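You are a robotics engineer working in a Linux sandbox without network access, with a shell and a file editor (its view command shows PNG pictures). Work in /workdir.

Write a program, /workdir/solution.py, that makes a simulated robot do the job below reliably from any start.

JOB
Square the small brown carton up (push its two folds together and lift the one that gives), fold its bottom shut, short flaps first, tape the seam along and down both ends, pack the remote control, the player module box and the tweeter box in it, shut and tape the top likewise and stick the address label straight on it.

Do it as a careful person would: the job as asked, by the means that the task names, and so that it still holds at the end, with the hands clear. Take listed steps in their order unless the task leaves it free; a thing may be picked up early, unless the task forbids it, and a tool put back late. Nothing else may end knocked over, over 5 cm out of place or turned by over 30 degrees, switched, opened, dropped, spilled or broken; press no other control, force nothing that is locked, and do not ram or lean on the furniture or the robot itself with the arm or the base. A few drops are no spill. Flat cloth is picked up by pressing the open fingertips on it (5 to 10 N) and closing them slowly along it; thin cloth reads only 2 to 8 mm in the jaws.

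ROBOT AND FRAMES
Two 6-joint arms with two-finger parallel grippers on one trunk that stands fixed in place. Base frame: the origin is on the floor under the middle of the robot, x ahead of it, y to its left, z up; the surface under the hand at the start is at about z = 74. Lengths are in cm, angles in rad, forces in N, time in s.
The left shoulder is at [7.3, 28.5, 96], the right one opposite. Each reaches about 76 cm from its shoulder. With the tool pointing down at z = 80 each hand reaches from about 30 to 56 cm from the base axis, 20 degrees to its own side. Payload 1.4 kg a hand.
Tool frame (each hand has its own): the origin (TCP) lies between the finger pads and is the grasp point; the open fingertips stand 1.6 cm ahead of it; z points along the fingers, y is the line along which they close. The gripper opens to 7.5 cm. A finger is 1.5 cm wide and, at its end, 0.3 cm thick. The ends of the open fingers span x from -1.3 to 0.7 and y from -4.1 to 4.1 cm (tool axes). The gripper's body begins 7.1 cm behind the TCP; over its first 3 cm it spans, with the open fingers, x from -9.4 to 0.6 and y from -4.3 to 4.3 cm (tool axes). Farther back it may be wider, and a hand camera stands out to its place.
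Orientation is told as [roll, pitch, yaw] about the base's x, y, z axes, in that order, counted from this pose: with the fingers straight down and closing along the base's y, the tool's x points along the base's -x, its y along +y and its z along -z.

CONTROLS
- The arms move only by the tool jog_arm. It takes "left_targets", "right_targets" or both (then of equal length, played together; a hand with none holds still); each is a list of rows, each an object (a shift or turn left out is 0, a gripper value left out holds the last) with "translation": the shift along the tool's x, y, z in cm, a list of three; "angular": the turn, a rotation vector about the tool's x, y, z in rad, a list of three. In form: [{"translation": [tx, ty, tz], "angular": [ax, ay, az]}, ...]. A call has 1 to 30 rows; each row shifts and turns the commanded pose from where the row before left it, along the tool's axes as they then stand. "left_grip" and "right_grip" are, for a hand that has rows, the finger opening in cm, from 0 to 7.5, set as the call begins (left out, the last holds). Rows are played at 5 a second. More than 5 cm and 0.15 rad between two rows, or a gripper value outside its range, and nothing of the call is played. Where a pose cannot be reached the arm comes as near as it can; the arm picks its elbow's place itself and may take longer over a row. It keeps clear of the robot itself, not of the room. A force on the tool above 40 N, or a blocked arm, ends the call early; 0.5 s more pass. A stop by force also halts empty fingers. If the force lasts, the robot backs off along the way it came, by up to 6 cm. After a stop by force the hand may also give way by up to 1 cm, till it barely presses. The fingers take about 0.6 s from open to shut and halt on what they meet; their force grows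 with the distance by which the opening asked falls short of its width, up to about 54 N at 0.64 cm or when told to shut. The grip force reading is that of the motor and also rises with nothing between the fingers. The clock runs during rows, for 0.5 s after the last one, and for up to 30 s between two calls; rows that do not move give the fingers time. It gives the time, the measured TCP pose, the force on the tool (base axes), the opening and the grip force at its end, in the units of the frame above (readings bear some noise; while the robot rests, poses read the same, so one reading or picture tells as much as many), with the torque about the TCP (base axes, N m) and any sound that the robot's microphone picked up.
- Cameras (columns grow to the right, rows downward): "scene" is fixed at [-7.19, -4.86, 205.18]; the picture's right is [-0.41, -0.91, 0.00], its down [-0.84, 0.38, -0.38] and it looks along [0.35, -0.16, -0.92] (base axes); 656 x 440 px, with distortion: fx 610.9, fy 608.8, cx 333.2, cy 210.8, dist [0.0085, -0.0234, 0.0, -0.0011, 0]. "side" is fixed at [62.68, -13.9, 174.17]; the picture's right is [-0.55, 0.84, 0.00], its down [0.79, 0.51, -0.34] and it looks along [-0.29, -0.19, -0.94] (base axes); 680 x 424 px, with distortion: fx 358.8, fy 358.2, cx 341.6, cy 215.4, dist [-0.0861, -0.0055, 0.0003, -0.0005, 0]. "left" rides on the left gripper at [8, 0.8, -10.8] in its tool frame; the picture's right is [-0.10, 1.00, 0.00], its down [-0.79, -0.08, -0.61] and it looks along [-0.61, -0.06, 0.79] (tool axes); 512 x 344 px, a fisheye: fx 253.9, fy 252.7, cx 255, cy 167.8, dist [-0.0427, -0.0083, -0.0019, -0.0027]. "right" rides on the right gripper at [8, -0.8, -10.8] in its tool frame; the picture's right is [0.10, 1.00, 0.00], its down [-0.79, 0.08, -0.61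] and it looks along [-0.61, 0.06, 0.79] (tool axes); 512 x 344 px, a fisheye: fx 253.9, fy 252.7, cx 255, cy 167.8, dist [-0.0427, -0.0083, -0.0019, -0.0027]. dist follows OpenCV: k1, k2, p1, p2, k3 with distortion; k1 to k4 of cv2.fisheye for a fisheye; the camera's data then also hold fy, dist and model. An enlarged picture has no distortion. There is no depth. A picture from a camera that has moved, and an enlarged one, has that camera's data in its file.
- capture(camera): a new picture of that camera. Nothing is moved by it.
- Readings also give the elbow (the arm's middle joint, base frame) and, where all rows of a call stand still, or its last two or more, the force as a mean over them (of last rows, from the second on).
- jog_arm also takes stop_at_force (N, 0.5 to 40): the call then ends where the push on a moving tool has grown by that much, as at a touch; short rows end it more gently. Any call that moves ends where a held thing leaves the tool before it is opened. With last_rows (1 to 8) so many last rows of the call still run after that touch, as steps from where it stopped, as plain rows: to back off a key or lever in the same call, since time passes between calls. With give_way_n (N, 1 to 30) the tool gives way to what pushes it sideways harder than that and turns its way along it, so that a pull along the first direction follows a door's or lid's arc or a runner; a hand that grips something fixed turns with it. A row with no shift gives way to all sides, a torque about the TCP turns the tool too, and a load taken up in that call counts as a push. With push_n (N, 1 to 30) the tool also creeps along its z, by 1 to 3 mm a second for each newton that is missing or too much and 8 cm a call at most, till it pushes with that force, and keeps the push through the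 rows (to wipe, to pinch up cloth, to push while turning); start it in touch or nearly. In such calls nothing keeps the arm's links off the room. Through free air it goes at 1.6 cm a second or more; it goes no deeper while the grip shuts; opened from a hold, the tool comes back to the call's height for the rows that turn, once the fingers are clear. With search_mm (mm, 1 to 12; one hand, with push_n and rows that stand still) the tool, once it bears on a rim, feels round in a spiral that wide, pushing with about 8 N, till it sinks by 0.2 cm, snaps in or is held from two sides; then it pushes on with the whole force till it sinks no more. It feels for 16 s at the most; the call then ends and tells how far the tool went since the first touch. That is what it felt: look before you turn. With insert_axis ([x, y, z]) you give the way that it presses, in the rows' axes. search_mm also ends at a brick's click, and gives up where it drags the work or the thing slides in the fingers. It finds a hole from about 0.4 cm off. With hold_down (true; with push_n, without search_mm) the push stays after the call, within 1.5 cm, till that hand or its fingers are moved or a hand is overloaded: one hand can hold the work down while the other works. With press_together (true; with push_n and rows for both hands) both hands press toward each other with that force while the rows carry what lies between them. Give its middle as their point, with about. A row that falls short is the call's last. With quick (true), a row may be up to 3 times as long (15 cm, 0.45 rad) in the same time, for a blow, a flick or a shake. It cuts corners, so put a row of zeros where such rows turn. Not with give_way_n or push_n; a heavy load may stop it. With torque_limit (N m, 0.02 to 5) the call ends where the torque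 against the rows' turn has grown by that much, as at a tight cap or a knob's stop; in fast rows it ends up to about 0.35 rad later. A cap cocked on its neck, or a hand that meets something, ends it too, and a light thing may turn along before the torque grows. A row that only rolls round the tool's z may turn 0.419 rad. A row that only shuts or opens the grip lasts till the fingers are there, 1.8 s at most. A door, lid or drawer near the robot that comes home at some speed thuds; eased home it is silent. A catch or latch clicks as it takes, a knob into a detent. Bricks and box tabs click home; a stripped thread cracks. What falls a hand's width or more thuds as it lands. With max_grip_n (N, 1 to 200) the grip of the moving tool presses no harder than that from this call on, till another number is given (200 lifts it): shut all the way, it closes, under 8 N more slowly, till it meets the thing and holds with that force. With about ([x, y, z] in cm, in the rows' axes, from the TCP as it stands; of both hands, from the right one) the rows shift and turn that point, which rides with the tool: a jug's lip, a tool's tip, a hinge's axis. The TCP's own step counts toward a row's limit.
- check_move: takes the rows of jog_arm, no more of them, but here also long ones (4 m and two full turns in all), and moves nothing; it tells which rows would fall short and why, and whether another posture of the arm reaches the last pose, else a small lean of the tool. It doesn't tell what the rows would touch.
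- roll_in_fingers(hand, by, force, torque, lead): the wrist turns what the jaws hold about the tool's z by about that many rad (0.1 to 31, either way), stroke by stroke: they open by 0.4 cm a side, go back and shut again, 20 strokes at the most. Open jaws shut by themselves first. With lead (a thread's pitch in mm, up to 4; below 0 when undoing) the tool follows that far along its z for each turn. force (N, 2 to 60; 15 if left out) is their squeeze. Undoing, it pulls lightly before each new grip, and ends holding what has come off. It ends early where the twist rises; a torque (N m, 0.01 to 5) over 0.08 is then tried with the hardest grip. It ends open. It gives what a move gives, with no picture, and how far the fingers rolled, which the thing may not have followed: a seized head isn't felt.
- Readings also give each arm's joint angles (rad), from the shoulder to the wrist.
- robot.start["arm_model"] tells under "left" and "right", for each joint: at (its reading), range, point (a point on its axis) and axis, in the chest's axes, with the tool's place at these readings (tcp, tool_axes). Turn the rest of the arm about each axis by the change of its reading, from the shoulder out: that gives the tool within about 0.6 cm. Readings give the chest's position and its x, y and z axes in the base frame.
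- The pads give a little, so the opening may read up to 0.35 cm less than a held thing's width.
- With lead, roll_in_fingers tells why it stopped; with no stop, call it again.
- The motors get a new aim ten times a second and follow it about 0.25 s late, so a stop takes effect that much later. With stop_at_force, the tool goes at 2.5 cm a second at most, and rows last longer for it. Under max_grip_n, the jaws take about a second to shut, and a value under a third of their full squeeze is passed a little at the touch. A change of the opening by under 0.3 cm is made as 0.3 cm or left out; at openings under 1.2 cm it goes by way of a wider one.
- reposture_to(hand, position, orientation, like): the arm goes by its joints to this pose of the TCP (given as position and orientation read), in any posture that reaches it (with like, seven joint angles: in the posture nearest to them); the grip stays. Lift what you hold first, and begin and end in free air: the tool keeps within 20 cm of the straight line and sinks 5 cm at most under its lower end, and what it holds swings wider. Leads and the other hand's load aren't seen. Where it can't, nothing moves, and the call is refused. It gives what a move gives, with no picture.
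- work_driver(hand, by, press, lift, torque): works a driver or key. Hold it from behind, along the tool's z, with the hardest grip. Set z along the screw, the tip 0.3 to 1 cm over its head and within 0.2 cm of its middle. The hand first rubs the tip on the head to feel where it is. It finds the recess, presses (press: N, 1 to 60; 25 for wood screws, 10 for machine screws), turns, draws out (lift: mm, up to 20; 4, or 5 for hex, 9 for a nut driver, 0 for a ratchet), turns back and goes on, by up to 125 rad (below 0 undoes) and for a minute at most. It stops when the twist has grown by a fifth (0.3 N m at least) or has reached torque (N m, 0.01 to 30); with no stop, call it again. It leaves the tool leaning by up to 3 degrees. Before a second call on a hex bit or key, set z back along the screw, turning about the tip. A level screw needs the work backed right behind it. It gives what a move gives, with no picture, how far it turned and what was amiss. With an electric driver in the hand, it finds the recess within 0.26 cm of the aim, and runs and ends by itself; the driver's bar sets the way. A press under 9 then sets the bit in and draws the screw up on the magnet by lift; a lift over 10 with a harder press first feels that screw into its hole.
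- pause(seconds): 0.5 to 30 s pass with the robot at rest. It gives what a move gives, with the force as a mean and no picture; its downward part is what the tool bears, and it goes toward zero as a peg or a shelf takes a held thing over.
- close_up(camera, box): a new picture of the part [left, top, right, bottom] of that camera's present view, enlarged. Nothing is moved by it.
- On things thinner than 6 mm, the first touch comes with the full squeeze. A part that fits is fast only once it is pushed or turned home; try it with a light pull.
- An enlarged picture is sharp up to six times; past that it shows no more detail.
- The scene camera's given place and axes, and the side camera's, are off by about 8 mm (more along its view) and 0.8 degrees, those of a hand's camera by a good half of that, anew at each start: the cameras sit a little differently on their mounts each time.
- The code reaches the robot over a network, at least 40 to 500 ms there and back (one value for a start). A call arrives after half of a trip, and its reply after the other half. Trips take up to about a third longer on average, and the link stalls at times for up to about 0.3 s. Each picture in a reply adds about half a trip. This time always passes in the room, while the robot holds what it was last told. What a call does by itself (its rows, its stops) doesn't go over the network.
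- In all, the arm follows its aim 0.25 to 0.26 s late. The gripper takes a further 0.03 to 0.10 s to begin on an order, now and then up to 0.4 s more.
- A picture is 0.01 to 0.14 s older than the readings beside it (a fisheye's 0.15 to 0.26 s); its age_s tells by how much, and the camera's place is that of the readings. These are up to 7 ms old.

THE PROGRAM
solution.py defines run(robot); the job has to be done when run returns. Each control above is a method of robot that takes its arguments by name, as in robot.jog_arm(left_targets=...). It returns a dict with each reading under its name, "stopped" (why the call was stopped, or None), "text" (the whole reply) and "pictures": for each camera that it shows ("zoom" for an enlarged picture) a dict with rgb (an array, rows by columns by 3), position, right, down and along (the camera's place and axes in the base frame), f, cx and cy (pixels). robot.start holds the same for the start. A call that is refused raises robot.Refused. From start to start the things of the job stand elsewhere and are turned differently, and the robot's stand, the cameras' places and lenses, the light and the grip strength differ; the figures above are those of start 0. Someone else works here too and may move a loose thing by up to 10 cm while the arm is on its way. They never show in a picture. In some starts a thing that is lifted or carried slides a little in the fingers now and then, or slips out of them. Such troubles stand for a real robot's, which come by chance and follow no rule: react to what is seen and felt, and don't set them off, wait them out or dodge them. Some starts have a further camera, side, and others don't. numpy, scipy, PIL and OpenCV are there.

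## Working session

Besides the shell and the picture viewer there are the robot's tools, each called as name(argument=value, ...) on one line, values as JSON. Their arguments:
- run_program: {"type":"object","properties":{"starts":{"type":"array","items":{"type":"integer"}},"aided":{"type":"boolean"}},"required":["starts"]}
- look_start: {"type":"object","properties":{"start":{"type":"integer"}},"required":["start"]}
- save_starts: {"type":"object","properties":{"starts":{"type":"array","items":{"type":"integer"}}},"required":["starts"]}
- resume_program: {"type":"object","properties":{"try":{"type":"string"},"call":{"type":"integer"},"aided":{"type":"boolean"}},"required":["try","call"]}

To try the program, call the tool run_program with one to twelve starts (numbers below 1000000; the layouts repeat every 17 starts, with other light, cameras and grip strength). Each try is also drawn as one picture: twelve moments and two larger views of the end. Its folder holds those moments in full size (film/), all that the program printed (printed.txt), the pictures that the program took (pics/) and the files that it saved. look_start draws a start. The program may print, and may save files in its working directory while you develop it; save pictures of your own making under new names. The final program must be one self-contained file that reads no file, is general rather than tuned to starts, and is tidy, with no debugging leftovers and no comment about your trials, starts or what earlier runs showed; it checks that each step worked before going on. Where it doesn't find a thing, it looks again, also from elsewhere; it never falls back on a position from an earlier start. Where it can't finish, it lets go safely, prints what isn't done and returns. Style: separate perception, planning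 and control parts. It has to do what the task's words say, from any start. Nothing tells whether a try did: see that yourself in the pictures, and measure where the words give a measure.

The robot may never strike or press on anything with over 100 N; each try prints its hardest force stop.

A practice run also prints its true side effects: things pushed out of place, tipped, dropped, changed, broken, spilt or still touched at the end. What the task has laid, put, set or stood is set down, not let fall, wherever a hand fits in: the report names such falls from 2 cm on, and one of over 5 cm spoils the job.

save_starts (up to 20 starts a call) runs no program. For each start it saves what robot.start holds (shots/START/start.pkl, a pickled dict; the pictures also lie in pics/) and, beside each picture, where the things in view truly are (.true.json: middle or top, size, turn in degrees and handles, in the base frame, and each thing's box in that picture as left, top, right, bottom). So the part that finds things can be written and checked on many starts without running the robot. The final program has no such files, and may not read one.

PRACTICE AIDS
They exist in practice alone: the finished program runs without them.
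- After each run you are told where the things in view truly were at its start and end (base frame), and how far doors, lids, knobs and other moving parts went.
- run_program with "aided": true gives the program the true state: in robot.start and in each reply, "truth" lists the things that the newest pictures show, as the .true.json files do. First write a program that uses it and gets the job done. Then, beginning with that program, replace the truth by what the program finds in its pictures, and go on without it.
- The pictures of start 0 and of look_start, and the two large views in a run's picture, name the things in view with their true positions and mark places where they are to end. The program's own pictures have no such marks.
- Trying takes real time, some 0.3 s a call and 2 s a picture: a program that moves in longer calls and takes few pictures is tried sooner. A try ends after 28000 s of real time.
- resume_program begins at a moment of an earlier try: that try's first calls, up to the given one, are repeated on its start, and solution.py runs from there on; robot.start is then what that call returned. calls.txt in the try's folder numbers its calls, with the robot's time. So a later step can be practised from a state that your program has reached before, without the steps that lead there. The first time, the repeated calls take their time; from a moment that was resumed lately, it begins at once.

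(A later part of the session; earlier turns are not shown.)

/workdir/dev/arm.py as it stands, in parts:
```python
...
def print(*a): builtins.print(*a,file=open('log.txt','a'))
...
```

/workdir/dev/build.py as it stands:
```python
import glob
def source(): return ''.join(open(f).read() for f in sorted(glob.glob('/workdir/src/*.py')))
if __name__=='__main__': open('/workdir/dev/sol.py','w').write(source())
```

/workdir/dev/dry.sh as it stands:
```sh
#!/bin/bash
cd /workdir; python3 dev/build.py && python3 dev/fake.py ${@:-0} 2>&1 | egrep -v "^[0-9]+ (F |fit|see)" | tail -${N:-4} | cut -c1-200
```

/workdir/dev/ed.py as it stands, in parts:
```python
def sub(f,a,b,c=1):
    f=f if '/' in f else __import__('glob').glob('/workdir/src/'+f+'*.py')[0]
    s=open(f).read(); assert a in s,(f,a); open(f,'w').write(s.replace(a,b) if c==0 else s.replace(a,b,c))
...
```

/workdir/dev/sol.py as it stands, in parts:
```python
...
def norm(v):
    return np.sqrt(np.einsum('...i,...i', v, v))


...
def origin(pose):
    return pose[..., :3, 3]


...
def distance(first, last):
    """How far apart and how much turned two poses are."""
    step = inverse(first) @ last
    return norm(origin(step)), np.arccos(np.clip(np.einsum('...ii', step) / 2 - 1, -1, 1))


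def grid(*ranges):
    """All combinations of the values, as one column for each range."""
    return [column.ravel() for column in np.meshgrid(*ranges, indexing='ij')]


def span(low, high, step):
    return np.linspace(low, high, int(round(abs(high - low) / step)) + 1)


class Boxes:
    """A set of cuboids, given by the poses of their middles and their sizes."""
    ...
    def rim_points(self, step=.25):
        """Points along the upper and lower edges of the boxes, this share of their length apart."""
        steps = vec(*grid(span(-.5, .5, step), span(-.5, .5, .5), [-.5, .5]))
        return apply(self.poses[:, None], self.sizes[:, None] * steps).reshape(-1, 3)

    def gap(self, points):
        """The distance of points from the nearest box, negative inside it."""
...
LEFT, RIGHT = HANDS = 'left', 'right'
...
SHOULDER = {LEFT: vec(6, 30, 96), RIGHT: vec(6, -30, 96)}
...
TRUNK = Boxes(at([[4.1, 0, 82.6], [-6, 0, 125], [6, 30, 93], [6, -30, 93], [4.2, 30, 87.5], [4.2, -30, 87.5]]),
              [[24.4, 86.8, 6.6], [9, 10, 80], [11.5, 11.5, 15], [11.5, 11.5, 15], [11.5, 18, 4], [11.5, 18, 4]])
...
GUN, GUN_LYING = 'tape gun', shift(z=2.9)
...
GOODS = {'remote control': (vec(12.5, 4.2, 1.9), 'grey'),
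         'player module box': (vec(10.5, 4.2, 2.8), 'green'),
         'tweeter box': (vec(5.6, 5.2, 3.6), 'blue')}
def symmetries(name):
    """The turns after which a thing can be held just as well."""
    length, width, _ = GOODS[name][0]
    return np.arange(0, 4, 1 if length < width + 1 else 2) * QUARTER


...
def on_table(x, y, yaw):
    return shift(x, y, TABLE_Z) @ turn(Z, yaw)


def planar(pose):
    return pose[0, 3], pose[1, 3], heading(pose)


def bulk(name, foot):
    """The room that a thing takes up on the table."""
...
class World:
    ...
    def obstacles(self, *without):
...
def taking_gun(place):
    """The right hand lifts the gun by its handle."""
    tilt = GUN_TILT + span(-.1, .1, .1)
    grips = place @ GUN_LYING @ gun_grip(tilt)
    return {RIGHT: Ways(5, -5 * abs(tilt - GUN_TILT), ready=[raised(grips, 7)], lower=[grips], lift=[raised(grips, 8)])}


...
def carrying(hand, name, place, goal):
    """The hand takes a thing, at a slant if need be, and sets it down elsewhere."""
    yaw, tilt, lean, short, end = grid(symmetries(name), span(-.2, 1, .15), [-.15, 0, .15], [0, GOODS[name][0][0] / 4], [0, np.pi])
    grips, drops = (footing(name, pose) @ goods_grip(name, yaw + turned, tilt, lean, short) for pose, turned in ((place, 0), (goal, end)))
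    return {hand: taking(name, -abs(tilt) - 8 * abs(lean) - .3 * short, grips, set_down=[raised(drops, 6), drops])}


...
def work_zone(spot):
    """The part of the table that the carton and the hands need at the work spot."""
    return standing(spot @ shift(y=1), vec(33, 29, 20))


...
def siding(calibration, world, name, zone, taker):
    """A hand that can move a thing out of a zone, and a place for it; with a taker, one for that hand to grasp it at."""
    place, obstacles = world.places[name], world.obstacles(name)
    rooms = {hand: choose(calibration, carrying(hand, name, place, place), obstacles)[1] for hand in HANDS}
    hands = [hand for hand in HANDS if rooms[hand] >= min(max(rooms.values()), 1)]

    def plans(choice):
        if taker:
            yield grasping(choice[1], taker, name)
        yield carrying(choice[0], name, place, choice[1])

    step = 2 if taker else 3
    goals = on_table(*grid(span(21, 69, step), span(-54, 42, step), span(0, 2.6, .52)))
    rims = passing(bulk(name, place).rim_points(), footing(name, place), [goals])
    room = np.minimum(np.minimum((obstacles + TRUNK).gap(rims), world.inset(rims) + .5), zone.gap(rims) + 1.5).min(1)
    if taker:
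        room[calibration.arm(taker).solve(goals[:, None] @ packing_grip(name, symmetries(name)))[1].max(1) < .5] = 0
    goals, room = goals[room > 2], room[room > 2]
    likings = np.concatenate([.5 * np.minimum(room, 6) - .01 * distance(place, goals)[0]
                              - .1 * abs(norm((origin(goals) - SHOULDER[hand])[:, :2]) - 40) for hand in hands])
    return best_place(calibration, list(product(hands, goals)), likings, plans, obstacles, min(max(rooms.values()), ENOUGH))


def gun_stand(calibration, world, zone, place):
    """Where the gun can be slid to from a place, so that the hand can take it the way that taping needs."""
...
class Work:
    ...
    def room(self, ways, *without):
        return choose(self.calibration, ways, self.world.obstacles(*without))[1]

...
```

```bash
cd /workdir && grep -n "^def \|^[A-Z_]* *=\|^# " src/d2_plans.py | cut -c1-150
```

```text
3:# =============================================================================
4:# Planning: what the hands do to the carton
5:# =============================================================================
7:def raised(pose, height):
11:def passing(points, first, poses):
16:def dragging(carton, goal, hands=HANDS):
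30:def lower_wall(carton):
35:def squeezing(carton, higher=0.):
62:def bending(carton):
89:def clasp(side, reach, tilt, lean, swivel):
94:def turning_over(carton, goal, shares, clearance):
101:def flap_grip(carton, flap, along, slant):
106:def raising(carton, goal, hand):
129:def truing(carton, goal):
140:def tipping(carton, goal):
161:def swerving(carton, goal, obstacles):
178:def sliding(carton, goal, quarters, via=None):
197:def on_flap(carton, flap, angle, postures, place, force=0., point=TIP):
205:def spreading(carton, flaps):
225:def tucking(carton):
242:def holding(carton):
259:def creasing(carton):
278:def far_postures(carton, place):
286:def creasing_far(carton):
297:def closing_far(carton):
322:def pressing(carton):
338:GUN_TILT = .3
341:def gun_grip(tilt):
346:def taping(carton, held=inverse(GUN_LYING @ gun_grip(GUN_TILT))):
367:# =============================================================================
368:# Planning: what the hands do to the other things
369:# =============================================================================
371:def taking_gun(place):
378:def laying(hand, load, place):
385:def shifting_gun(place, goal):
395:def righted(place, goal):
400:def righting(place, goal):
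418:def goods_grip(name, yaw=0., tilt=0., lean=0., short=0.):
423:def taking(name, liking, grips, **later):
428:def packing_grip(name, yaw=0.):
433:def grasping(place, hand, name):
438:def carrying(hand, name, place, goal):
445:# How far across the carton and how high in it each thing goes, in the order of packing.
446:BERTHS = {'remote control': vec(0, 2.9, .6), 'player module box': vec(0, -1.7, 1.), 'tweeter box': vec(0, 2.7, 2.2)}
449:def stowing(carton, hand, name):
468:def label_grip(slope, roll, skew):
473:def peeling(place, hand, roll, skew, avoid=Boxes()):
483:def label_seat(carton, hand, half):
488:def dab(hand, point):
494:def labelling(carton, hand, roll, skew, half):
505:def smoothing(carton, label, hand):
515:def backing_off(hand, pose, opening):
```

```bash
cd /workdir && sed -n 367,518p src/d2_plans.py; cat tmp/reach.py
```

```text
# =============================================================================
# Planning: what the hands do to the other things
# =============================================================================

def taking_gun(place):
    """The right hand lifts the gun by its handle."""
    tilt = GUN_TILT + span(-.1, .1, .1)
    grips = place @ GUN_LYING @ gun_grip(tilt)
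    return {RIGHT: Ways(5, -5 * abs(tilt - GUN_TILT), ready=[raised(grips, 7)], lower=[grips], lift=[raised(grips, 8)])}


def laying(hand, load, place):
    """The hand sets its load down, just as it holds it."""
    pose = place[None] @ inverse(load.pose)
    return {hand: Ways(5, 0, ready=[raised(pose, 6)], leave=[raised(pose, 6)],
                       set_down=[raised(pose, 1), pushing(pose, -load.weight * Z, apply(load.pose, load.balance))])}


def shifting_gun(place, goal):
    """The right hand slides and turns the gun on the table by the knob on its hub."""
    yaw, tilt = grid(span(-3, 3, .4), [0, .15, .3])
    feet = blend(place, goal, span(0, 1, .2))
    poses = [foot @ GUN_LYING @ touch(HUB, Z, posture(yaw, tilt)) for foot in feet]
    swept = passing(bulk(GUN, place).rim_points() * [1, 1, 0] + TABLE_Z * Z, place, feet[1:])
    return {RIGHT: Ways(5, -3 * tilt, swept=swept, ready=[raised(poses[0], 6)], lower=[poses[0], pushing(poses[0], -3 * Z)],
                        slide=poses, leave=[raised(poses[-1], 5)])}


def righted(place, goal):
    """Where the fallen gun comes to rest, on a level pose, after it has been tipped once."""
    return goal @ RESTS[GUN][ROLLER_UP if rest_of(GUN, place) == HUB_DOWN else HUB_UP]


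def righting(place, goal):
    """The right hand drags the fallen gun, and tips it so far that it topples into the goal's way of resting.

    It grips what is uppermost, the roll or the side plate, or else the handle.
    """
    rest, shares, (first, last) = rest_of(GUN, place), span(.2, 1, .2), (footing(GUN, pose) for pose in (place, goal))
    tipped = blend(inverse(first) @ place @ GUN_LYING, inverse(last) @ goal @ GUN_LYING, shares * (.87 if rest == HUB_DOWN else .6))
    balls = place_balls(tipped, GUN_BALLS)
    guns = [place @ GUN_LYING, *blend(first, last, shares) @ raised(tipped, .6 - (balls[..., 2] - balls[..., 3]).min(-1))]
    roll, top = {ROLLER_UP: (QUARTER, vec(3.2, -3.4)), ROLLER_DOWN: (-QUARTER, vec(3.7, 5.2))}.get(rest, (np.pi, vec(-3.4, -.55, -2.7)))
    handle, yaw, slant = grid([0, 1], [0, np.pi], span(0, 1, .2))
    grips = (at(np.where(handle[:, None], vec(-9.5 - 2 * np.cos(yaw), HANDLE_Y, -.55), top)) @ turn(X, roll)
             @ turn(Y, .4 * ((yaw > 0) | (handle == 0) & (rest != HUB_DOWN)) - slant) @ posture(yaw) @ shift(z=-.3))
    poses, swept = [gun @ grips for gun in guns], place_balls(np.array(guns[2:]), GUN_BALLS).reshape(-1, 4)[:, :3]
    return {RIGHT: Ways(WIDE_OPEN, -2 * abs(slant - .3) - abs(handle - (rest == HUB_DOWN)), swept=swept, slack=CLOSE_SLACK,
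                        ready=[poses[0] @ shift(z=-6)], lower=poses[:1], slide=poses, leave=[raised(poses[-1] @ shift(z=-4.5), 1)])}


def goods_grip(name, yaw=0., tilt=0., lean=0., short=0.):
    """The tool's pose, in the frame of a thing's foot, that holds it across its width, so far short of its middle."""
    return turn(Z, yaw) @ touch(vec(-short, 0, max(GOODS[name][0][2] - 1.9, .2) + 2 * abs(lean)), Z, posture(0, tilt, lean), TIP * Z)


def taking(name, liking, grips, **later):
    return Ways(min(GOODS[name][0][1] + 2.4, WIDE_OPEN), liking, slack=np.minimum(FINGER_SLACK, 2) + .5,
                ready=[raised(grips, 3) @ shift(z=-4)], lower=[grips], lift=[raised(grips, 4) @ shift(z=-2)], **later)


def packing_grip(name, yaw=0.):
    """A grip near one end and with the camera raised, in which the hand fits into the carton."""
    return goods_grip(name, yaw, -.3, short=max(GOODS[name][0][0] / 2 - 3.5, .8))


def grasping(place, hand, name):
    """The hand takes a thing to pack it."""
    return {hand: taking(name, 0, footing(name, place) @ packing_grip(name, symmetries(name)))}


def carrying(hand, name, place, goal):
    """The hand takes a thing, at a slant if need be, and sets it down elsewhere."""
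    yaw, tilt, lean, short, end = grid(symmetries(name), span(-.2, 1, .15), [-.15, 0, .15], [0, GOODS[name][0][0] / 4], [0, np.pi])
    grips, drops = (footing(name, pose) @ goods_grip(name, yaw + turned, tilt, lean, short) for pose, turned in ((place, 0), (goal, end)))
    return {hand: taking(name, -abs(tilt) - 8 * abs(lean) - .3 * short, grips, set_down=[raised(drops, 6), drops])}


# How far across the carton and how high in it each thing goes, in the order of packing.
BERTHS = {'remote control': vec(0, 2.9, .6), 'player module box': vec(0, -1.7, 1.), 'tweeter box': vec(0, 2.7, 2.2)}


def stowing(carton, hand, name):
    """The hand lowers a thing through the middle of the mouth, and leans to reach its berth at one side.

    Once its body is past the one short flap, it makes way for the camera.
    """
    grip, (_, across, height) = packing_grip(name), BERTHS[name] + 2 * CARD * Z
    middle = FLAP / 2 * (np.sin(carton.flaps[NEAR]) - np.sin(carton.flaps[FAR]))

    def inside(up, share=1.):
        along = np.interp(height + up + grip[2, 3], [4.5, 6.5], [-3.2, -4.5])
        lean = share * (across + 2.8) / 27
        return (carton.foot @ shift(0, middle + share * (across - middle), height + up + 2 * abs(lean)) @ turn(X, lean)
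                @ turn(Z, [0, np.pi]) @ shift(along - grip[0, 3]) @ grip)

    way = [inside(19 - height, 0), inside(5, 0), inside(3.5, .5), inside(1.7)]
    return {hand: Ways(GOODS[name][0][1], 0, carton.boxes(), slack=np.full(HAND_BALLS - 1, 2.), ready=way[:1], lower=way[1:],
                       set_down=[pushing(inside(0), -1.5 * Z)], leave=way[::-1])}


def label_grip(slope, roll, skew):
    """The tool's pose, in the label's frame, with the jaws above and below its free end."""
    return shift(-LABEL_HOLD) @ posture(skew, QUARTER - slope) @ turn(Z, roll)


def peeling(place, hand, roll, skew, avoid=Boxes()):
    """The hand pinches the label's free end and draws it off the feeder."""
    slope = span(.25, .55, .1)

    def grip(back=0., up=0.):
        return place @ shift(-back, 0, LABEL_Z + .6 + up) @ label_grip(slope, roll, skew)

    return {hand: Ways(3, -5 * abs(slope - .45), avoid, ready=[grip(5, 1)], reach=[grip()], peel=[grip(8), grip(9, 3)])}


def label_seat(carton, hand, half):
    """The label's pose on one half of the lid, when it is laid from the end at this hand."""
    return carton.top @ shift(y=3.4 * half) @ turn(Z, np.pi * (hand == RIGHT))


def dab(hand, point):
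    """Poses that put a fingertip on a point from above, and the liking for them."""
    yaw, tilt, lean = grid(span(-1.2, 1.2, .4), [0, .3, .6], span(-.6, .6, .3))
    return touch(point, Z, posture(bearing(hand, point) + yaw, tilt, lean)), -abs(yaw) / 2 - tilt - abs(lean)


def labelling(carton, hand, roll, skew, half):
    """One hand lays the label on its seat, and lets go while the other one holds it down."""
    seat, slope = label_seat(carton, hand, half), span(.4, .6, .1)
    lay = seat @ shift(z=1 + 1.6 * np.sin(slope)) @ label_grip(slope, roll, skew)
    away, (finger, liking) = lay @ shift(z=-5), dab(OTHER[hand], apply(seat, 2 * X))
    pressed = pushing(finger, -5 * Z)
    return {hand: Ways(0, -5 * abs(slope - .5), ready=[raised(lay, 7)], lay=[lay], press=[lay] * 2, free=[away], leave=[raised(away, 3)]),
            OTHER[hand]: Ways(0, liking, ready=[raised(finger, 13)], lay=[raised(finger, 4)], press=[finger, pressed], free=[pressed],
                              leave=[raised(finger, 4)])}


def smoothing(carton, label, hand):
    """A fingertip dabs the label, at this pose on the lid, down all over."""
    seat = carton.top @ label
    finger, liking = dab(hand, origin(seat))
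    spots = at(rotate(seat, vec([0, -3.5, -3.5, 3.5, 3.5], [0, -1.6, 1.6, 1.6, -1.6])))[:, None] @ finger
    return {hand: Ways(0, liking, ready=[raised(finger, 4)],
                       **{f'dab {number}': [raised(spot, 2), spot, pushing(spot, -7 * Z), pushing(spot, -7 * Z), raised(spot, 2.5)]
                          for number, spot in enumerate(spots)})}


def backing_off(hand, pose, opening):
    """The hand draws back and up from what it touches."""
    back, up = grid([0, 2.5, 5], [2, 5])
    return {hand: Ways(opening, .6 * back + .1 * up, leave=[raised(pose @ shift(z=-back), up)])}
import sys,re; sys.path.insert(0,'/workdir/dev')
from data import *
from multiprocessing import Pool
runs={}
for f in sorted(glob.glob('runs/07[12]*/state_square.pkl')): runs[int(f.split('start')[1].split('/')[0])%17]=os.path.dirname(f)
def wide(hand,name,place):
    yaw,tilt,lean,short=grid(symmetries(name),span(-.2,1.3,.15),span(-.45,.45,.15),[0,GOODS[name][0][0]/4,GOODS[name][0][0]/2-1.5])
    return {hand:taking(name,-abs(tilt)-8*abs(lean),footing(name,place)@goods_grip(name,yaw,tilt,lean,short))}
def nudge(hand,name,place):
    al,yaw,tilt,lean=grid(np.array([-1,0,1])*(GOODS[name][0][0]/2-1.5),span(-1.2,1.2,.6),span(-.6,1.2,.3),span(-.6,.6,.3)); p=apply(place,vec(al,0,GOODS[name][0][2]))
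    P=touch(p,Z,posture(bearing(hand,origin(place))+yaw,tilt,lean)); return {hand:Ways(0,0,ready=[raised(P,3)],press=[P])}
def one(L):
    rng=np.random.default_rng(L); out=[]
    for st in ('room','square','taker'):
        w=pickle.load(open(f"{runs[L]}/state_{'room' if st=='room' else 'square'}.pkl",'rb'))[1]; W=w.world
        if st!='room': W.carton=Carton(*planar(w.spot),upright=True,flaps=OPEN+SHUT)
        base={n:W.places[n] for n in GOODS}
        if st=='taker':
            txt=open(runs[L]+'/log.txt').read().split('== pack1')[1:]; base={[n for n in GOODS if n.startswith(a)][0]:on_table(int(x),int(y),0) for t in txt for a,x,y in re.findall(r'siding (\w+) . \[.*?\] \[(-?\d+) (-?\d+)\]',t)}
        for n,p0 in base.items():
            for k in range(5):
                a=rng.uniform(0,6.3); p=shift(*rng.uniform(4,10)*np.array([np.cos(a),np.sin(a)]))@footing(n,p0)@turn(Z,rng.normal()*.3); rim=bulk(n,p).rim_points(.1)
                if W.obstacles(n).gap(rim).min()<.5 or W.inset(rim).min()<0: continue
                f=lambda plan:max(w.room(plan(h,n,p),*GOODS,*(['carton'] if st=='room' else [])) for h in HANDS)
                r=f(lambda h,n,p:carrying(h,n,p,p)); out.append((L,st,n[:3],origin(p)[:2].round(),r,f(wide) if r<-1 else r,f(nudge) if r<-1 else r))
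    return out
with Pool(2) as P: R=sum(P.map(one,sorted(runs)),[])
for st in ('room','square','taker'):
    A=np.array([r[4:] for r in R if r[1]==st]); print(st,len(A),(A<-1).mean(0).round(3),(A.max(1)<-1).mean().round(3))
print([(r[0],r[2],*map(int,r[3]),*map(round,r[4:])) for r in R if r[5]<-1])
```

```bash
cd /workdir && cat src/f_work.py; sed -n 1,75p src/g4_tape.py
```

```text
# =============================================================================
# The job: seeing, planning and moving put together
# =============================================================================

class Work:
    def __init__(self, robot):
        self.calibration = Calibration()
        self.arms = Arms(robot, self.calibration)
        self.eyes = Eyes(robot, self.arms, self.calibration)
        self.world = World()
        self.spot = self.bed = self.gun_home = self.gun_stand = self.label_hold = None
        self.outcomes, self.immovable = [], set()

    def choose(self, ways, *without):
        """The numbers of the best ways, and their room. A single hand also keeps clear of the other one."""
        others = None if len(ways) == 2 else self.arms.balls(OTHER[next(iter(ways))])
        return choose(self.calibration, ways, self.world.obstacles(*without), others)

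    def room(self, ways, *without):
        return choose(self.calibration, ways, self.world.obstacles(*without))[1]

    def plan(self, ways):
        """The stages of the best ways to work on the carton."""
        return chosen(ways, self.choose(ways, 'carton')[0])

    def approach(self, name, *plans, busy=False, enough=1.):
        """Take the hands to where the first plan with enough room begins, and see that the thing is still there.

        Returns the plan's stages. A hand that has no part in it makes way, unless it is busy.
        """
        def made(plan):
            return plan(self.world.carton if name == 'carton' else self.world.places[name])

        for _ in range(5):
            rated = []
            for plan in plans:
                ways = made(plan)
                rated.append((*(self.choose(ways, name) if busy else choose(self.calibration, ways, self.world.obstacles(name))), plan))
                if rated[-1][1] > enough:
                    break
            numbers, room, plan = max(rated, key=lambda rating: rating[1])
            ways, before = made(plan), self.world.place(name)
            if room < .5 and not busy and not self.arms.loads and make_way(self, name, ways):
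                continue
            if room < -1.5:
                raise Trouble(f'the hands have no room at the {name}')
            self.go_to(ways, numbers, busy)
            self.look(name, stay=busy)
            apart, turned = distance(before, self.world.place(name))
            if apart < 2.5 and turned < .25:
                stages = chosen(made(plan), numbers)
                if apart + 10 * turned > .7:
                    self.arms.move(stages['ready'])
                return stages
        raise Trouble(f'the {name} does not stay in its place')

    def go_to(self, ways, numbers, busy=False):
        """Take the hands to the first poses of these ways."""
        goals = {hand: ways[hand].poses[number, 0] for hand, number in numbers.items()}
        grips = {hand: ways[hand].opening for hand in ways if hand not in self.arms.loads}
        if len(ways) == 1 and not busy:
            (hand, number), = numbers.items()
            arm = self.calibration.arm(hand)
            joints, swept = arm.solve(ways[hand].poses[number])[0], np.tile(np.pad(ways[hand].swept[::7], [(0, 0), (0, 1)]), 2)
            for coming in (joints[:1], np.linspace(self.arms.joints(hand), joints[0], 6)):
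                needed = np.vstack([*arm.balls(np.vstack([coming, joints]), WIDE_OPEN), swept])
                if ball_gaps(self.arms.balls(OTHER[hand]), needed).min() < 6 + len(coming):
                    goals[OTHER[hand]] = self.view(OTHER[hand], origin(goals[hand]), 38, others=needed + [0, 0, 0, 4 + len(coming)] * 2)
                if self.routes(goals, grips):
                    break
        self.travel(goals, grips)

    def play(self, stages, **paces):
        for name, pace in paces.items():
            self.arms.move(stages[name], pace)

    def release(self, hand, place, opening):
        """Open the jaws, and note where their load is left."""
        name = self.arms.loads.pop(hand).name
        self.world.held.discard(name)
        self.world.places[name] = place
        self.arms.aims[hand] = Aim(self.arms.aims[hand].pose)
        self.arms.grip({hand: opening})

    def regard(self, hand):
        """See how its load now lies in a hand."""
        load = self.arms.loads[hand]
        load.pose = fit_held(load.name, load.pose, *self.eyes.take(hand), self.calibration)
        return load

    def routes(self, goals, grips):
        """Clear routes of the hands to poses: one move for both if they can go together, else one for each, or none."""
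        arms, obstacles = self.arms, self.world.obstacles()
        openings = {hand: max(arms.opening(hand), grips.get(hand, 0)) for hand in HANDS}

        def balls(hand, joints):
            return self.calibration.arm(hand).balls(joints, openings[hand], arms.load_balls(hand))

        def routed(hand, others):
            arm = self.calibration.arm(hand)
            goal = np.clip(arm.solve(goals[hand])[0], JOINT_LOW, JOINT_HIGH)
            return route(arm, arms.joints(hand), goal, openings[hand], arms.load_balls(hand), obstacles, balls(OTHER[hand], others))

        for first in goals:
            second = OTHER[first]
            routes = {first: routed(first, arms.joints(second))}
            if routes[first] is not None and second in goals:
                routes[second] = routed(second, routes[first][-1])
            if any(way is None for way in routes.values()):
                continue
            if second in goals:
                together = in_step(routes)
                gaps = ball_gaps(*(balls(hand, np.linspace(way[:-1], way[1:], 20)) for hand, way in together.items())).min(-1)
                if gaps.min() > min(3, gaps[0, 0] - .3, gaps[-1, -1] - .3):
                    return [{hand: way[1:] for hand, way in together.items()}]
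                if ball_gaps(balls(first, routes[first][-1]), balls(second, routes[second][0])).min() < min(2, gaps[-1, -1] - .3):
                    continue
            return [{hand: way[1:]} for hand, way in routes.items()]
        return []

    def travel(self, goals, grips=None):
        """Take the hands through free air to poses."""
        grips = grips or {}
        moves = self.routes(goals, grips)
        if not moves:
            raise Trouble('there is no clear way for the hands')
        for ways in moves:
            self.arms.follow(ways, .55 if self.arms.loads.keys() & ways else 1., {hand: grips[hand] for hand in grips.keys() & ways})

    def view(self, hand, target, far, liking=lambda joints: 0, others=None):
        """A pose from which the hand's camera sees a point, clear of other balls or else of the other arm."""
        poses = viewing(target, far * np.array([.9, 1.05, 1.2, 1.5, 2]), span(.6, 1.5, .15),
                        bearing(hand, target) + span(-1.4, 1.4, .35), span(-1, 1, .5))
        joints = self.calibration.arm(hand).solve(poses)[0]
        eyes, screens = apply(poses, Calibration.LENS), self.world.obstacles('carton') + TRUNK
        hidden = np.mean([screens.hide(target + vec(aside, 0, 8), eyes) for aside in (-5, 0, 5)], 0)
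        remote = np.maximum(norm(eyes - target) / far - 1.2, 0)
        ways = Ways(WIDE_OPEN, liking(joints) - stride(joints, self.arms.joints(hand)) / 80 - 6 * hidden - 12 * remote,
                    load=self.arms.load_balls(hand), slack=np.full(HAND_BALLS, -2.), look=[poses])
        others = self.arms.balls(OTHER[hand]) if others is None else others
        return poses[choose(self.calibration, {hand: ways}, self.world.obstacles(), others)[0][hand]]

    def look_around(self, targets=None, far=38):
        """Pictures from all cameras, with those of the hands on a point each, by default on either side of the table."""
        targets = targets or {LEFT: apply(self.world.table, vec(20, 22)), RIGHT: apply(self.world.table, vec(88, 22))}
        left, arm = self.view(LEFT, targets[LEFT], far, others=np.array([[30, -50, 105, 22.] * 2])), self.calibration.arm(LEFT)
        right = self.view(RIGHT, targets[RIGHT], far, others=arm.balls(arm.solve(left)[0], WIDE_OPEN))
        self.travel({LEFT: left, RIGHT: right})
        return self.eyes.take(*HANDS, *self.eyes.fixed)

    def peer(self, target, direction):
        """Pictures of a point, with the right hand's camera in this direction from it."""
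        def liking(joints):
            return 15 * unit(apply(tool_pose(RIGHT, joints), Calibration.LENS) - target) @ unit(direction)

        self.travel({RIGHT: self.view(RIGHT, target, 30, liking)})
        return self.eyes.watch(target, 25)

    def watch(self, name):
        middle = origin(self.world.carton.middle if name == 'carton' else self.world.places[name])
        return self.eyes.watch(middle, 25 if name == 'carton' else 20)

    def sight(self, name, pictures, within=NEARBY):
        return recognise(self.world, name, pictures, self.calibration, within)

    def glance(self, name, within=NEARBY):
        return self.sight(name, self.watch(name), within)

    def review(self):
        """See whether any of the loose things has been moved."""
        pictures = self.eyes.take(*self.eyes.fixed)
        for name in (GUN, *GOODS):
            if name in self.world.places.keys() - self.world.held:
                self.sight(name, pictures)

    def look(self, name, stay=False):
        """See where a thing is now. Unless the hands have to stay, they look from elsewhere if need be."""
        if self.glance(name) or stay:
            return
        pictures = self.look_around(dict.fromkeys(HANDS, origin(self.world.place(name))), 32)
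        if not self.sight(name, pictures):
            self.world.lost |= {name} & {GUN, *GOODS}
            self.seek(name, pictures)

    def seek(self, name, pictures):
        """Find a thing anywhere on the table, in these pictures or in further ones from other places."""
        tries = [{hand: apply(self.world.table, vec(52 + SIDE[hand] * aside, deep)) for hand in HANDS}
                 for aside, deep in ((25, 30), (10, 18), (40, 12))]
        if not self.sight(name, pictures, ANYWHERE) and not any(self.sight(name, self.look_around(targets, 32), ANYWHERE) for targets in tries):
            raise Trouble(f'the {name} is nowhere to be seen')

    def foresee(self, *outcomes):
        """Note the states in which the next moves may leave the carton, the intended one first."""
        self.outcomes = outcomes

    def judge(self):
        """See which of the foreseen states the carton is in, and return the pictures that show it."""
        world, outcomes = self.world, self.outcomes or [self.world.carton]
        world.carton, target = outcomes[0], origin(outcomes[0].middle)
        pictures = self.eyes.watch(target, 25)
        for attempt in range(3):
            if attempt == 2:
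                pictures = self.look_around(dict.fromkeys(HANDS, target))
            carton, estimate = find_carton(world, outcomes, pictures, self.calibration, (0, NEARBY + 4, ANYWHERE)[attempt])
            if estimate.support > .45 - .05 * attempt:
                world.carton, self.calibration.errors, self.outcomes = carton, estimate.errors, []
                return pictures
        raise Trouble('the carton is not as expected')

    def expect(self, angles):
        """See where the carton is, now that these flaps are folded, and return the pictures that show it."""
        world = self.world
        world.carton, pictures = world.carton.folded(angles), self.watch('carton')
        if not recognise(world, 'carton', pictures, self.calibration):
            raise Trouble('the carton is not as expected')
        return pictures

    def check_flaps(self, angles):
        """See that the carton is in its place, with these flaps folded about so far, and return the angles that show."""
        world, pictures = self.world, self.expect(angles)
        seen = read_flaps(world, pictures)
        if any(seen.flaps[flap] < min(angle, QUARTER) - .3 for flap, angle in angles.items()):
            world.carton = seen
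            raise Trouble('a flap does not fold')
        return seen.flaps


# =============================================================================
# The job: shutting and taping
# =============================================================================

# How the upper flaps come to rest when they are let go, after each step of shutting them.
RESTING_FLAPS = OPEN, (0., 1.1, 0., 1.1), (.5, 1.47, 0., 1.47), (.55, 1.5, .62, 1.5), (.85, 1.53, .85, 1.53), SHUT


def tuck(work):
    """Fold the short flaps in. The right hand stays on them; the stages of its plan are returned."""
    arms, world = work.arms, work.world
    short = work.approach('carton', tucking)
    work.play(short, lower=.4)
    arms.push(short['fold'], 4.5)
    work.play(short, ease=.4)
    arms.move({RIGHT: short['leave'][RIGHT]}, .6)
    world.carton = replace(world.carton, shear=QUARTER)
    work.check_flaps({LEFT_END: 1.8, RIGHT_END: 1.08})
    holder = work.plan(holding(world.carton))
    for _ in range(3):
        arms.move(holder['ready'], grips={RIGHT: WIDE_OPEN})
        work.play(holder, fold=.35)
        work.expect({RIGHT_END: QUARTER})
        aside = apply(inverse(world.carton.foot) @ arms.pose(RIGHT), TIP)[0]
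        if abs(aside) < .5:
            break
        displace(holder, RIGHT, at(rotate(world.carton.foot, -aside * X)))
    arms.move({LEFT: short['leave'][LEFT]}, .6)
    world.carton = world.carton.folded({LEFT_END: QUARTER})
    return holder


def crease(work, holder=None):
    """Bend the long flaps so far that they stay over the short ones."""
    arms, world = work.arms, work.world
    near = work.approach('carton', creasing, busy=bool(holder))
    work.play(near, reach=.5)
    pinch_flaps(work, CREASE_GRIP, LEFT)
    work.play(near, start=.6)
    if arms.miss(LEFT)[2] > 1.2:
        raise Trouble('the near flap jams on a short one')
    if holder:
        work.play(holder, leave=.6)
    work.play(near, finish=.6)
    world.carton = world.carton.folded({NEAR: CREASED})
    far = work.approach('carton', creasing_far, busy=True)
    work.play(far, touch=.4)
    arms.push(near['brace'] | far['fold'], 5)
    arms.move(near['back'] | far['leave'], .5)
    arms.grip({LEFT: 2.5})
    work.play(near, leave=.6)
    seen = work.check_flaps(dict(enumerate(RESTING_FLAPS[3])))
    world.carton = world.carton.folded({FAR: seen[FAR]})


def shut(work):
    """Fold the long flaps flat. The left hand stays on them; the stages of its plan are returned."""
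    arms, world, far = work.arms, work.world, None
    if world.carton.flaps[FAR] < NEARLY_SHUT:
        far = work.approach('carton', closing_far)
        work.play(far, touch=.4)
        arms.push(far['fold'], 4)
        arms.move({LEFT: far['leave'][LEFT]})
        world.carton = world.carton.folded({FAR: QUARTER})
    lid = work.approach('carton', pressing, busy=bool(far))
    work.play(lid, lower=.5)
    if world.carton.flaps[NEAR] < NEARLY_SHUT:
        arms.push(lid['fold'], 4.5)
    work.play(lid, press=.5)
    if norm(arms.miss(LEFT)[:2]) > 2.5 or not .1 < arms.miss(LEFT)[2] < 2:
        raise Trouble('the long flaps do not lie flat')
    if far:
        arms.move({RIGHT: far['leave'][RIGHT]}, .7)
```

```bash
cd /workdir && grep -n "GOODS = " -A6 src/b_models.py; cat dev/ed.py; sed -n 76,181p src/g4_tape.py
```

```text
254:GOODS = {'remote control': (vec(12.5, 4.2, 1.9), 'grey'),
255-         'player module box': (vec(10.5, 4.2, 2.8), 'green'),
256-         'tweeter box': (vec(5.6, 5.2, 3.6), 'blue')}
257-
258-
259-def symmetries(name):
260-    """The turns after which a thing can be held just as well."""
def sub(f,a,b,c=1):
    f=f if '/' in f else __import__('glob').glob('/workdir/src/'+f+'*.py')[0]
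    s=open(f).read(); assert a in s,(f,a); open(f,'w').write(s.replace(a,b) if c==0 else s.replace(a,b,c))
def cut(f,a,b,new):
    """replace from a up to (not including) b"""
    f=f if '/' in f else __import__('glob').glob('/workdir/src/'+f+'*.py')[0]
    s=open(f).read(); i=s.index(a); j=s.index(b,i+1) if b else len(s); open(f,'w').write(s[:i]+new+s[j:])
    work.check_flaps(dict(enumerate(SHUT)))
    return lid


def lies_at(place, goal):
    apart, turned = distance(place, goal)
    return apart < 2 and turned < .15


def shift_gun(work, plan, goal):
    arms = work.arms
    stages = work.approach(GUN, partial(plan, goal=goal))
    work.play(stages, lower=.4)
    arms.shut(30, RIGHT)
    if plan is righting:
        work.world.lost.add(GUN)
    arms.move({RIGHT: [raised(aim.pose, arms.miss(RIGHT)[2]) for aim in stages['slide'][RIGHT]]}, .4)
    work.world.places[GUN] = goal
    arms.grip({RIGHT: arms.opening(RIGHT) + 3})
    work.play(stages, leave=.5)


def ready_gun(work):
    """See to it that the gun lies hub up, near its home and off the work spot, so that it can be taken for taping."""
    world, zone = work.world, work_zone(work.spot)
    for _ in range(9):
        work.look(GUN)
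        place = world.places[GUN]
        astray = distance(place, work.gun_stand)[0] > (3 if reaches_into(world, GUN, zone) else 11)
        if rest_of(GUN, place) != HUB_UP:
            shift_gun(work, righting, righting_place(work.calibration, world))
        elif work.room(taking_gun(place), GUN) < .8 and not lies_at(place, stand := gun_stand(work.calibration, world, zone, place)):
            shift_gun(work, shifting_gun, stand)
            work.gun_stand = work.gun_stand if astray else stand
        elif astray:
            work.gun_stand = gun_stand(work.calibration, world, zone, work.gun_home)
            pick_up(work, RIGHT, GUN, taking_gun)
            put_down(work, RIGHT, work.gun_stand)
        else:
            return
    raise Trouble('the tape gun cannot be laid ready')


def line_up(work, strip):
    """Bring the roller in line with the seam, as far as the fixed cameras can tell."""
    arms, foot = work.arms, work.world.carton.foot
    work.play(strip, ready=.5)
    read = arms.pose(RIGHT) @ arms.loads[RIGHT].pose
    seen = fit_carried(work.world, GUN, read, work.eyes.zoom(origin(read), 22), work.calibration)
    aside = rotate(inverse(foot), origin(seen) - origin(read))[1]
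    if abs(aside) > .6:
        displace(strip, RIGHT, at(rotate(foot, (.6 * np.sign(aside) - aside) * Y)))
        work.play(strip, ready=.5)


def lay_strip(work, lid):
    """Tape up the right end wall and along the seam past its middle. The left hand holds the lid until the tape does."""
    arms, world = work.arms, work.world
    pick_up(work, RIGHT, GUN, taking_gun, busy=True)
    work.approach('carton', partial(taping, held=arms.loads[RIGHT].pose), busy=True)
    strip = work.plan(taping(world.carton, work.regard(RIGHT).pose))
    line_up(work, strip)
    arms.move({**strip['touch'], LEFT: lid['press'][LEFT] + lid['brace'][LEFT]}, .3)
    arms.move({**strip['climb'], LEFT: lid['brace'][LEFT] + lid['press'][LEFT]}, .25)
    before = world.carton.foot
    work.glance('carton')
    displace(strip, RIGHT, world.carton.foot @ inverse(before))
    arms.move({RIGHT: strip['climb'][RIGHT][-1:]}, .4)
    work.play(strip, press=.3)
    work.play(lid, leave=.6)
    work.play(strip, roll=.25, cut=.5)
    put_down(work, RIGHT, world.places[GUN])


def is_taped(work):
    world = work.world
    if not world.carton.is_shut:
        return False
    world.carton = world.carton.folded(dict(enumerate(SHUT)))
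    pictures = work.peer(apply(world.carton.top, 7 * X), rotate(world.carton.foot, X + Z))
    work.sight('carton', pictures)
    return shows_tape(world.carton, pictures)


def seal(work):
    """Shut the upper mouth, from whatever state it is in, and tape the half of the seam that is on the right."""
    world = work.world
    for _ in range(4):
        work.foresee(world.carton, *(world.carton.folded(dict(enumerate(flaps))) for flaps in RESTING_FLAPS))
        world.carton = read_flaps(world, work.judge())
        taped = is_taped(work)
        if not taped or reaches_into(world, GUN, work_zone(work.spot)):
            ready_gun(work)
        if taped:
            return
        if max(world.carton.flaps[:4]) < .3 and min(world.carton.flaps[4:]) < NEARLY_SHUT:
            true_up(work)
        else:
            centre(work)
        if world.carton.flaps[NEAR] < .3 or min(world.carton.flaps[flap] for flap in SHORT_FLAPS) < 1.22:
            spread(work, LONG_FLAPS)
            crease(work, tuck(work))
        elif world.carton.flaps[NEAR] < .7 and world.carton.flaps[FAR] < .4:
            crease(work)
        lay_strip(work, shut(work))
    raise Trouble('the tape does not stick all along')
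```

```bash
cd /workdir && cat > tmp/e.py <<'E'
import sys; sys.path.insert(0,'/workdir/dev')
from ed import *
sub('d2',"""    yaw, tilt, lean, short, end = grid(symmetries(name), span(-.2, 1, .15), [-.15, 0, .15], [0, GOODS[name][0][0] / 4], [0, np.pi])
""","""    yaw, tilt, lean, short, end = grid(symmetries(name), span(-.2, 1.3, .15), span(-.3, .3, .15),
                                       GOODS[name][0][0] * np.array([0, .25, .36]), [0, np.pi])
""")
sub('d3',"""    likings = np.concatenate([.5 * np.minimum(room, 6) - .01 * distance(place, goals)[0]
                              - .1 * abs(norm((origin(goals) - SHOULDER[hand])[:, :2]) - 40) for hand in hands])
""","""    likings = .5 * np.minimum(room, 6) + .2 * np.minimum(TRUNK.gap(origin(goals)), 15) - .01 * distance(place, goals)[0]
    likings = np.concatenate([likings - .1 * abs(norm((origin(goals) - SHOULDER[hand])[:, :2]) - 40) for hand in hands])
""")
E
python3 tmp/e.py; python3 dev/build.py; cat > tmp/t.py <<'E'
import sys; sys.path.insert(0,'/workdir/dev')
from data import *
import time
w=pickle.load(open('runs/072_start20/state_fail.pkl','rb'))[1]; W=w.world
n='remote control'; print(planar(W.places[n]))
t=time.time()
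for h in HANDS: print(h, w.room(carrying(h,n,W.places[n],W.places[n]),n))
try:
    h,g=siding(w.calibration,W,n,Boxes(),RIGHT); print(h,planar(g))
except Trouble as e: print(e)
print(time.time()-t)
w=pickle.load(open('runs/072_start30/state_fail.pkl','rb'))[1]; W=w.world
print(planar(W.places[GUN]), planar(w.gun_stand), planar(w.spot), planar(W.places['leaflet']))
p=on_table(42.2,-57,np.radians(62)); W.places[GUN]=p; z=work_zone(w.spot)
print(w.room(taking_gun(p),GUN), W.obstacles(GUN).gap(bulk(GUN,p).rim_points()).min())
try: print(planar(gun_stand(w.calibration,W,z,p)))
except Trouble as e: print(e)
E
python3 tmp/t.py
```

```text
(np.float64(18.12142405246967), np.float64(-24.814820722365212), np.float64(-1.491569944477383))
left -10.898967933654784
right -7.215960502624512
there is no place with enough room
8.864476919174194
(np.float64(32.47058997875307), np.float64(-51.930977858993316), np.float64(0.7160327895245926)) (np.float64(17.58879823164122), np.float64(-51.74529114824946), np.float64(-0.27270055957170397)) (np.float64(40.0), np.float64(-18.0), np.float64(-1.6580627893946132)) (np.float64(44.52229659260094), np.float64(-49.76567490936586), np.float64(-2.1814320358651))
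-3.954431962966919 -1.0609143
(np.float64(30.200000000000003), np.float64(-53.0), np.float64(1.0821041362364843))
```

```bash
cd /workdir && N=12 dev/dry.sh 16 && cp tmp/sol_auto.py solution.py && cat solution.py
```

```text
181 == pack1 t=482 cpu=25
181 siding remo l [48 21] [41 8] 0s
209 == pack2 t=548 cpu=30
209 siding play l [57 15] [41 8] 0s
237 == pack3 t=616 cpu=35
237 siding twee l [66 9] [39 8] 0s
265 == seal3 t=680 cpu=39
331 == about2 t=831 cpu=41
344 == seal4 t=876 cpu=42
370 == label t=965 cpu=43
389 == clear t=1017 cpu=44
390 == end t=1019 cpu=45
import sys; sys.path.insert(0,'/workdir/dev')
from harness import *
G.abort=False; G.patience=6; G.tight=.3
def run(robot): auto(robot)
```

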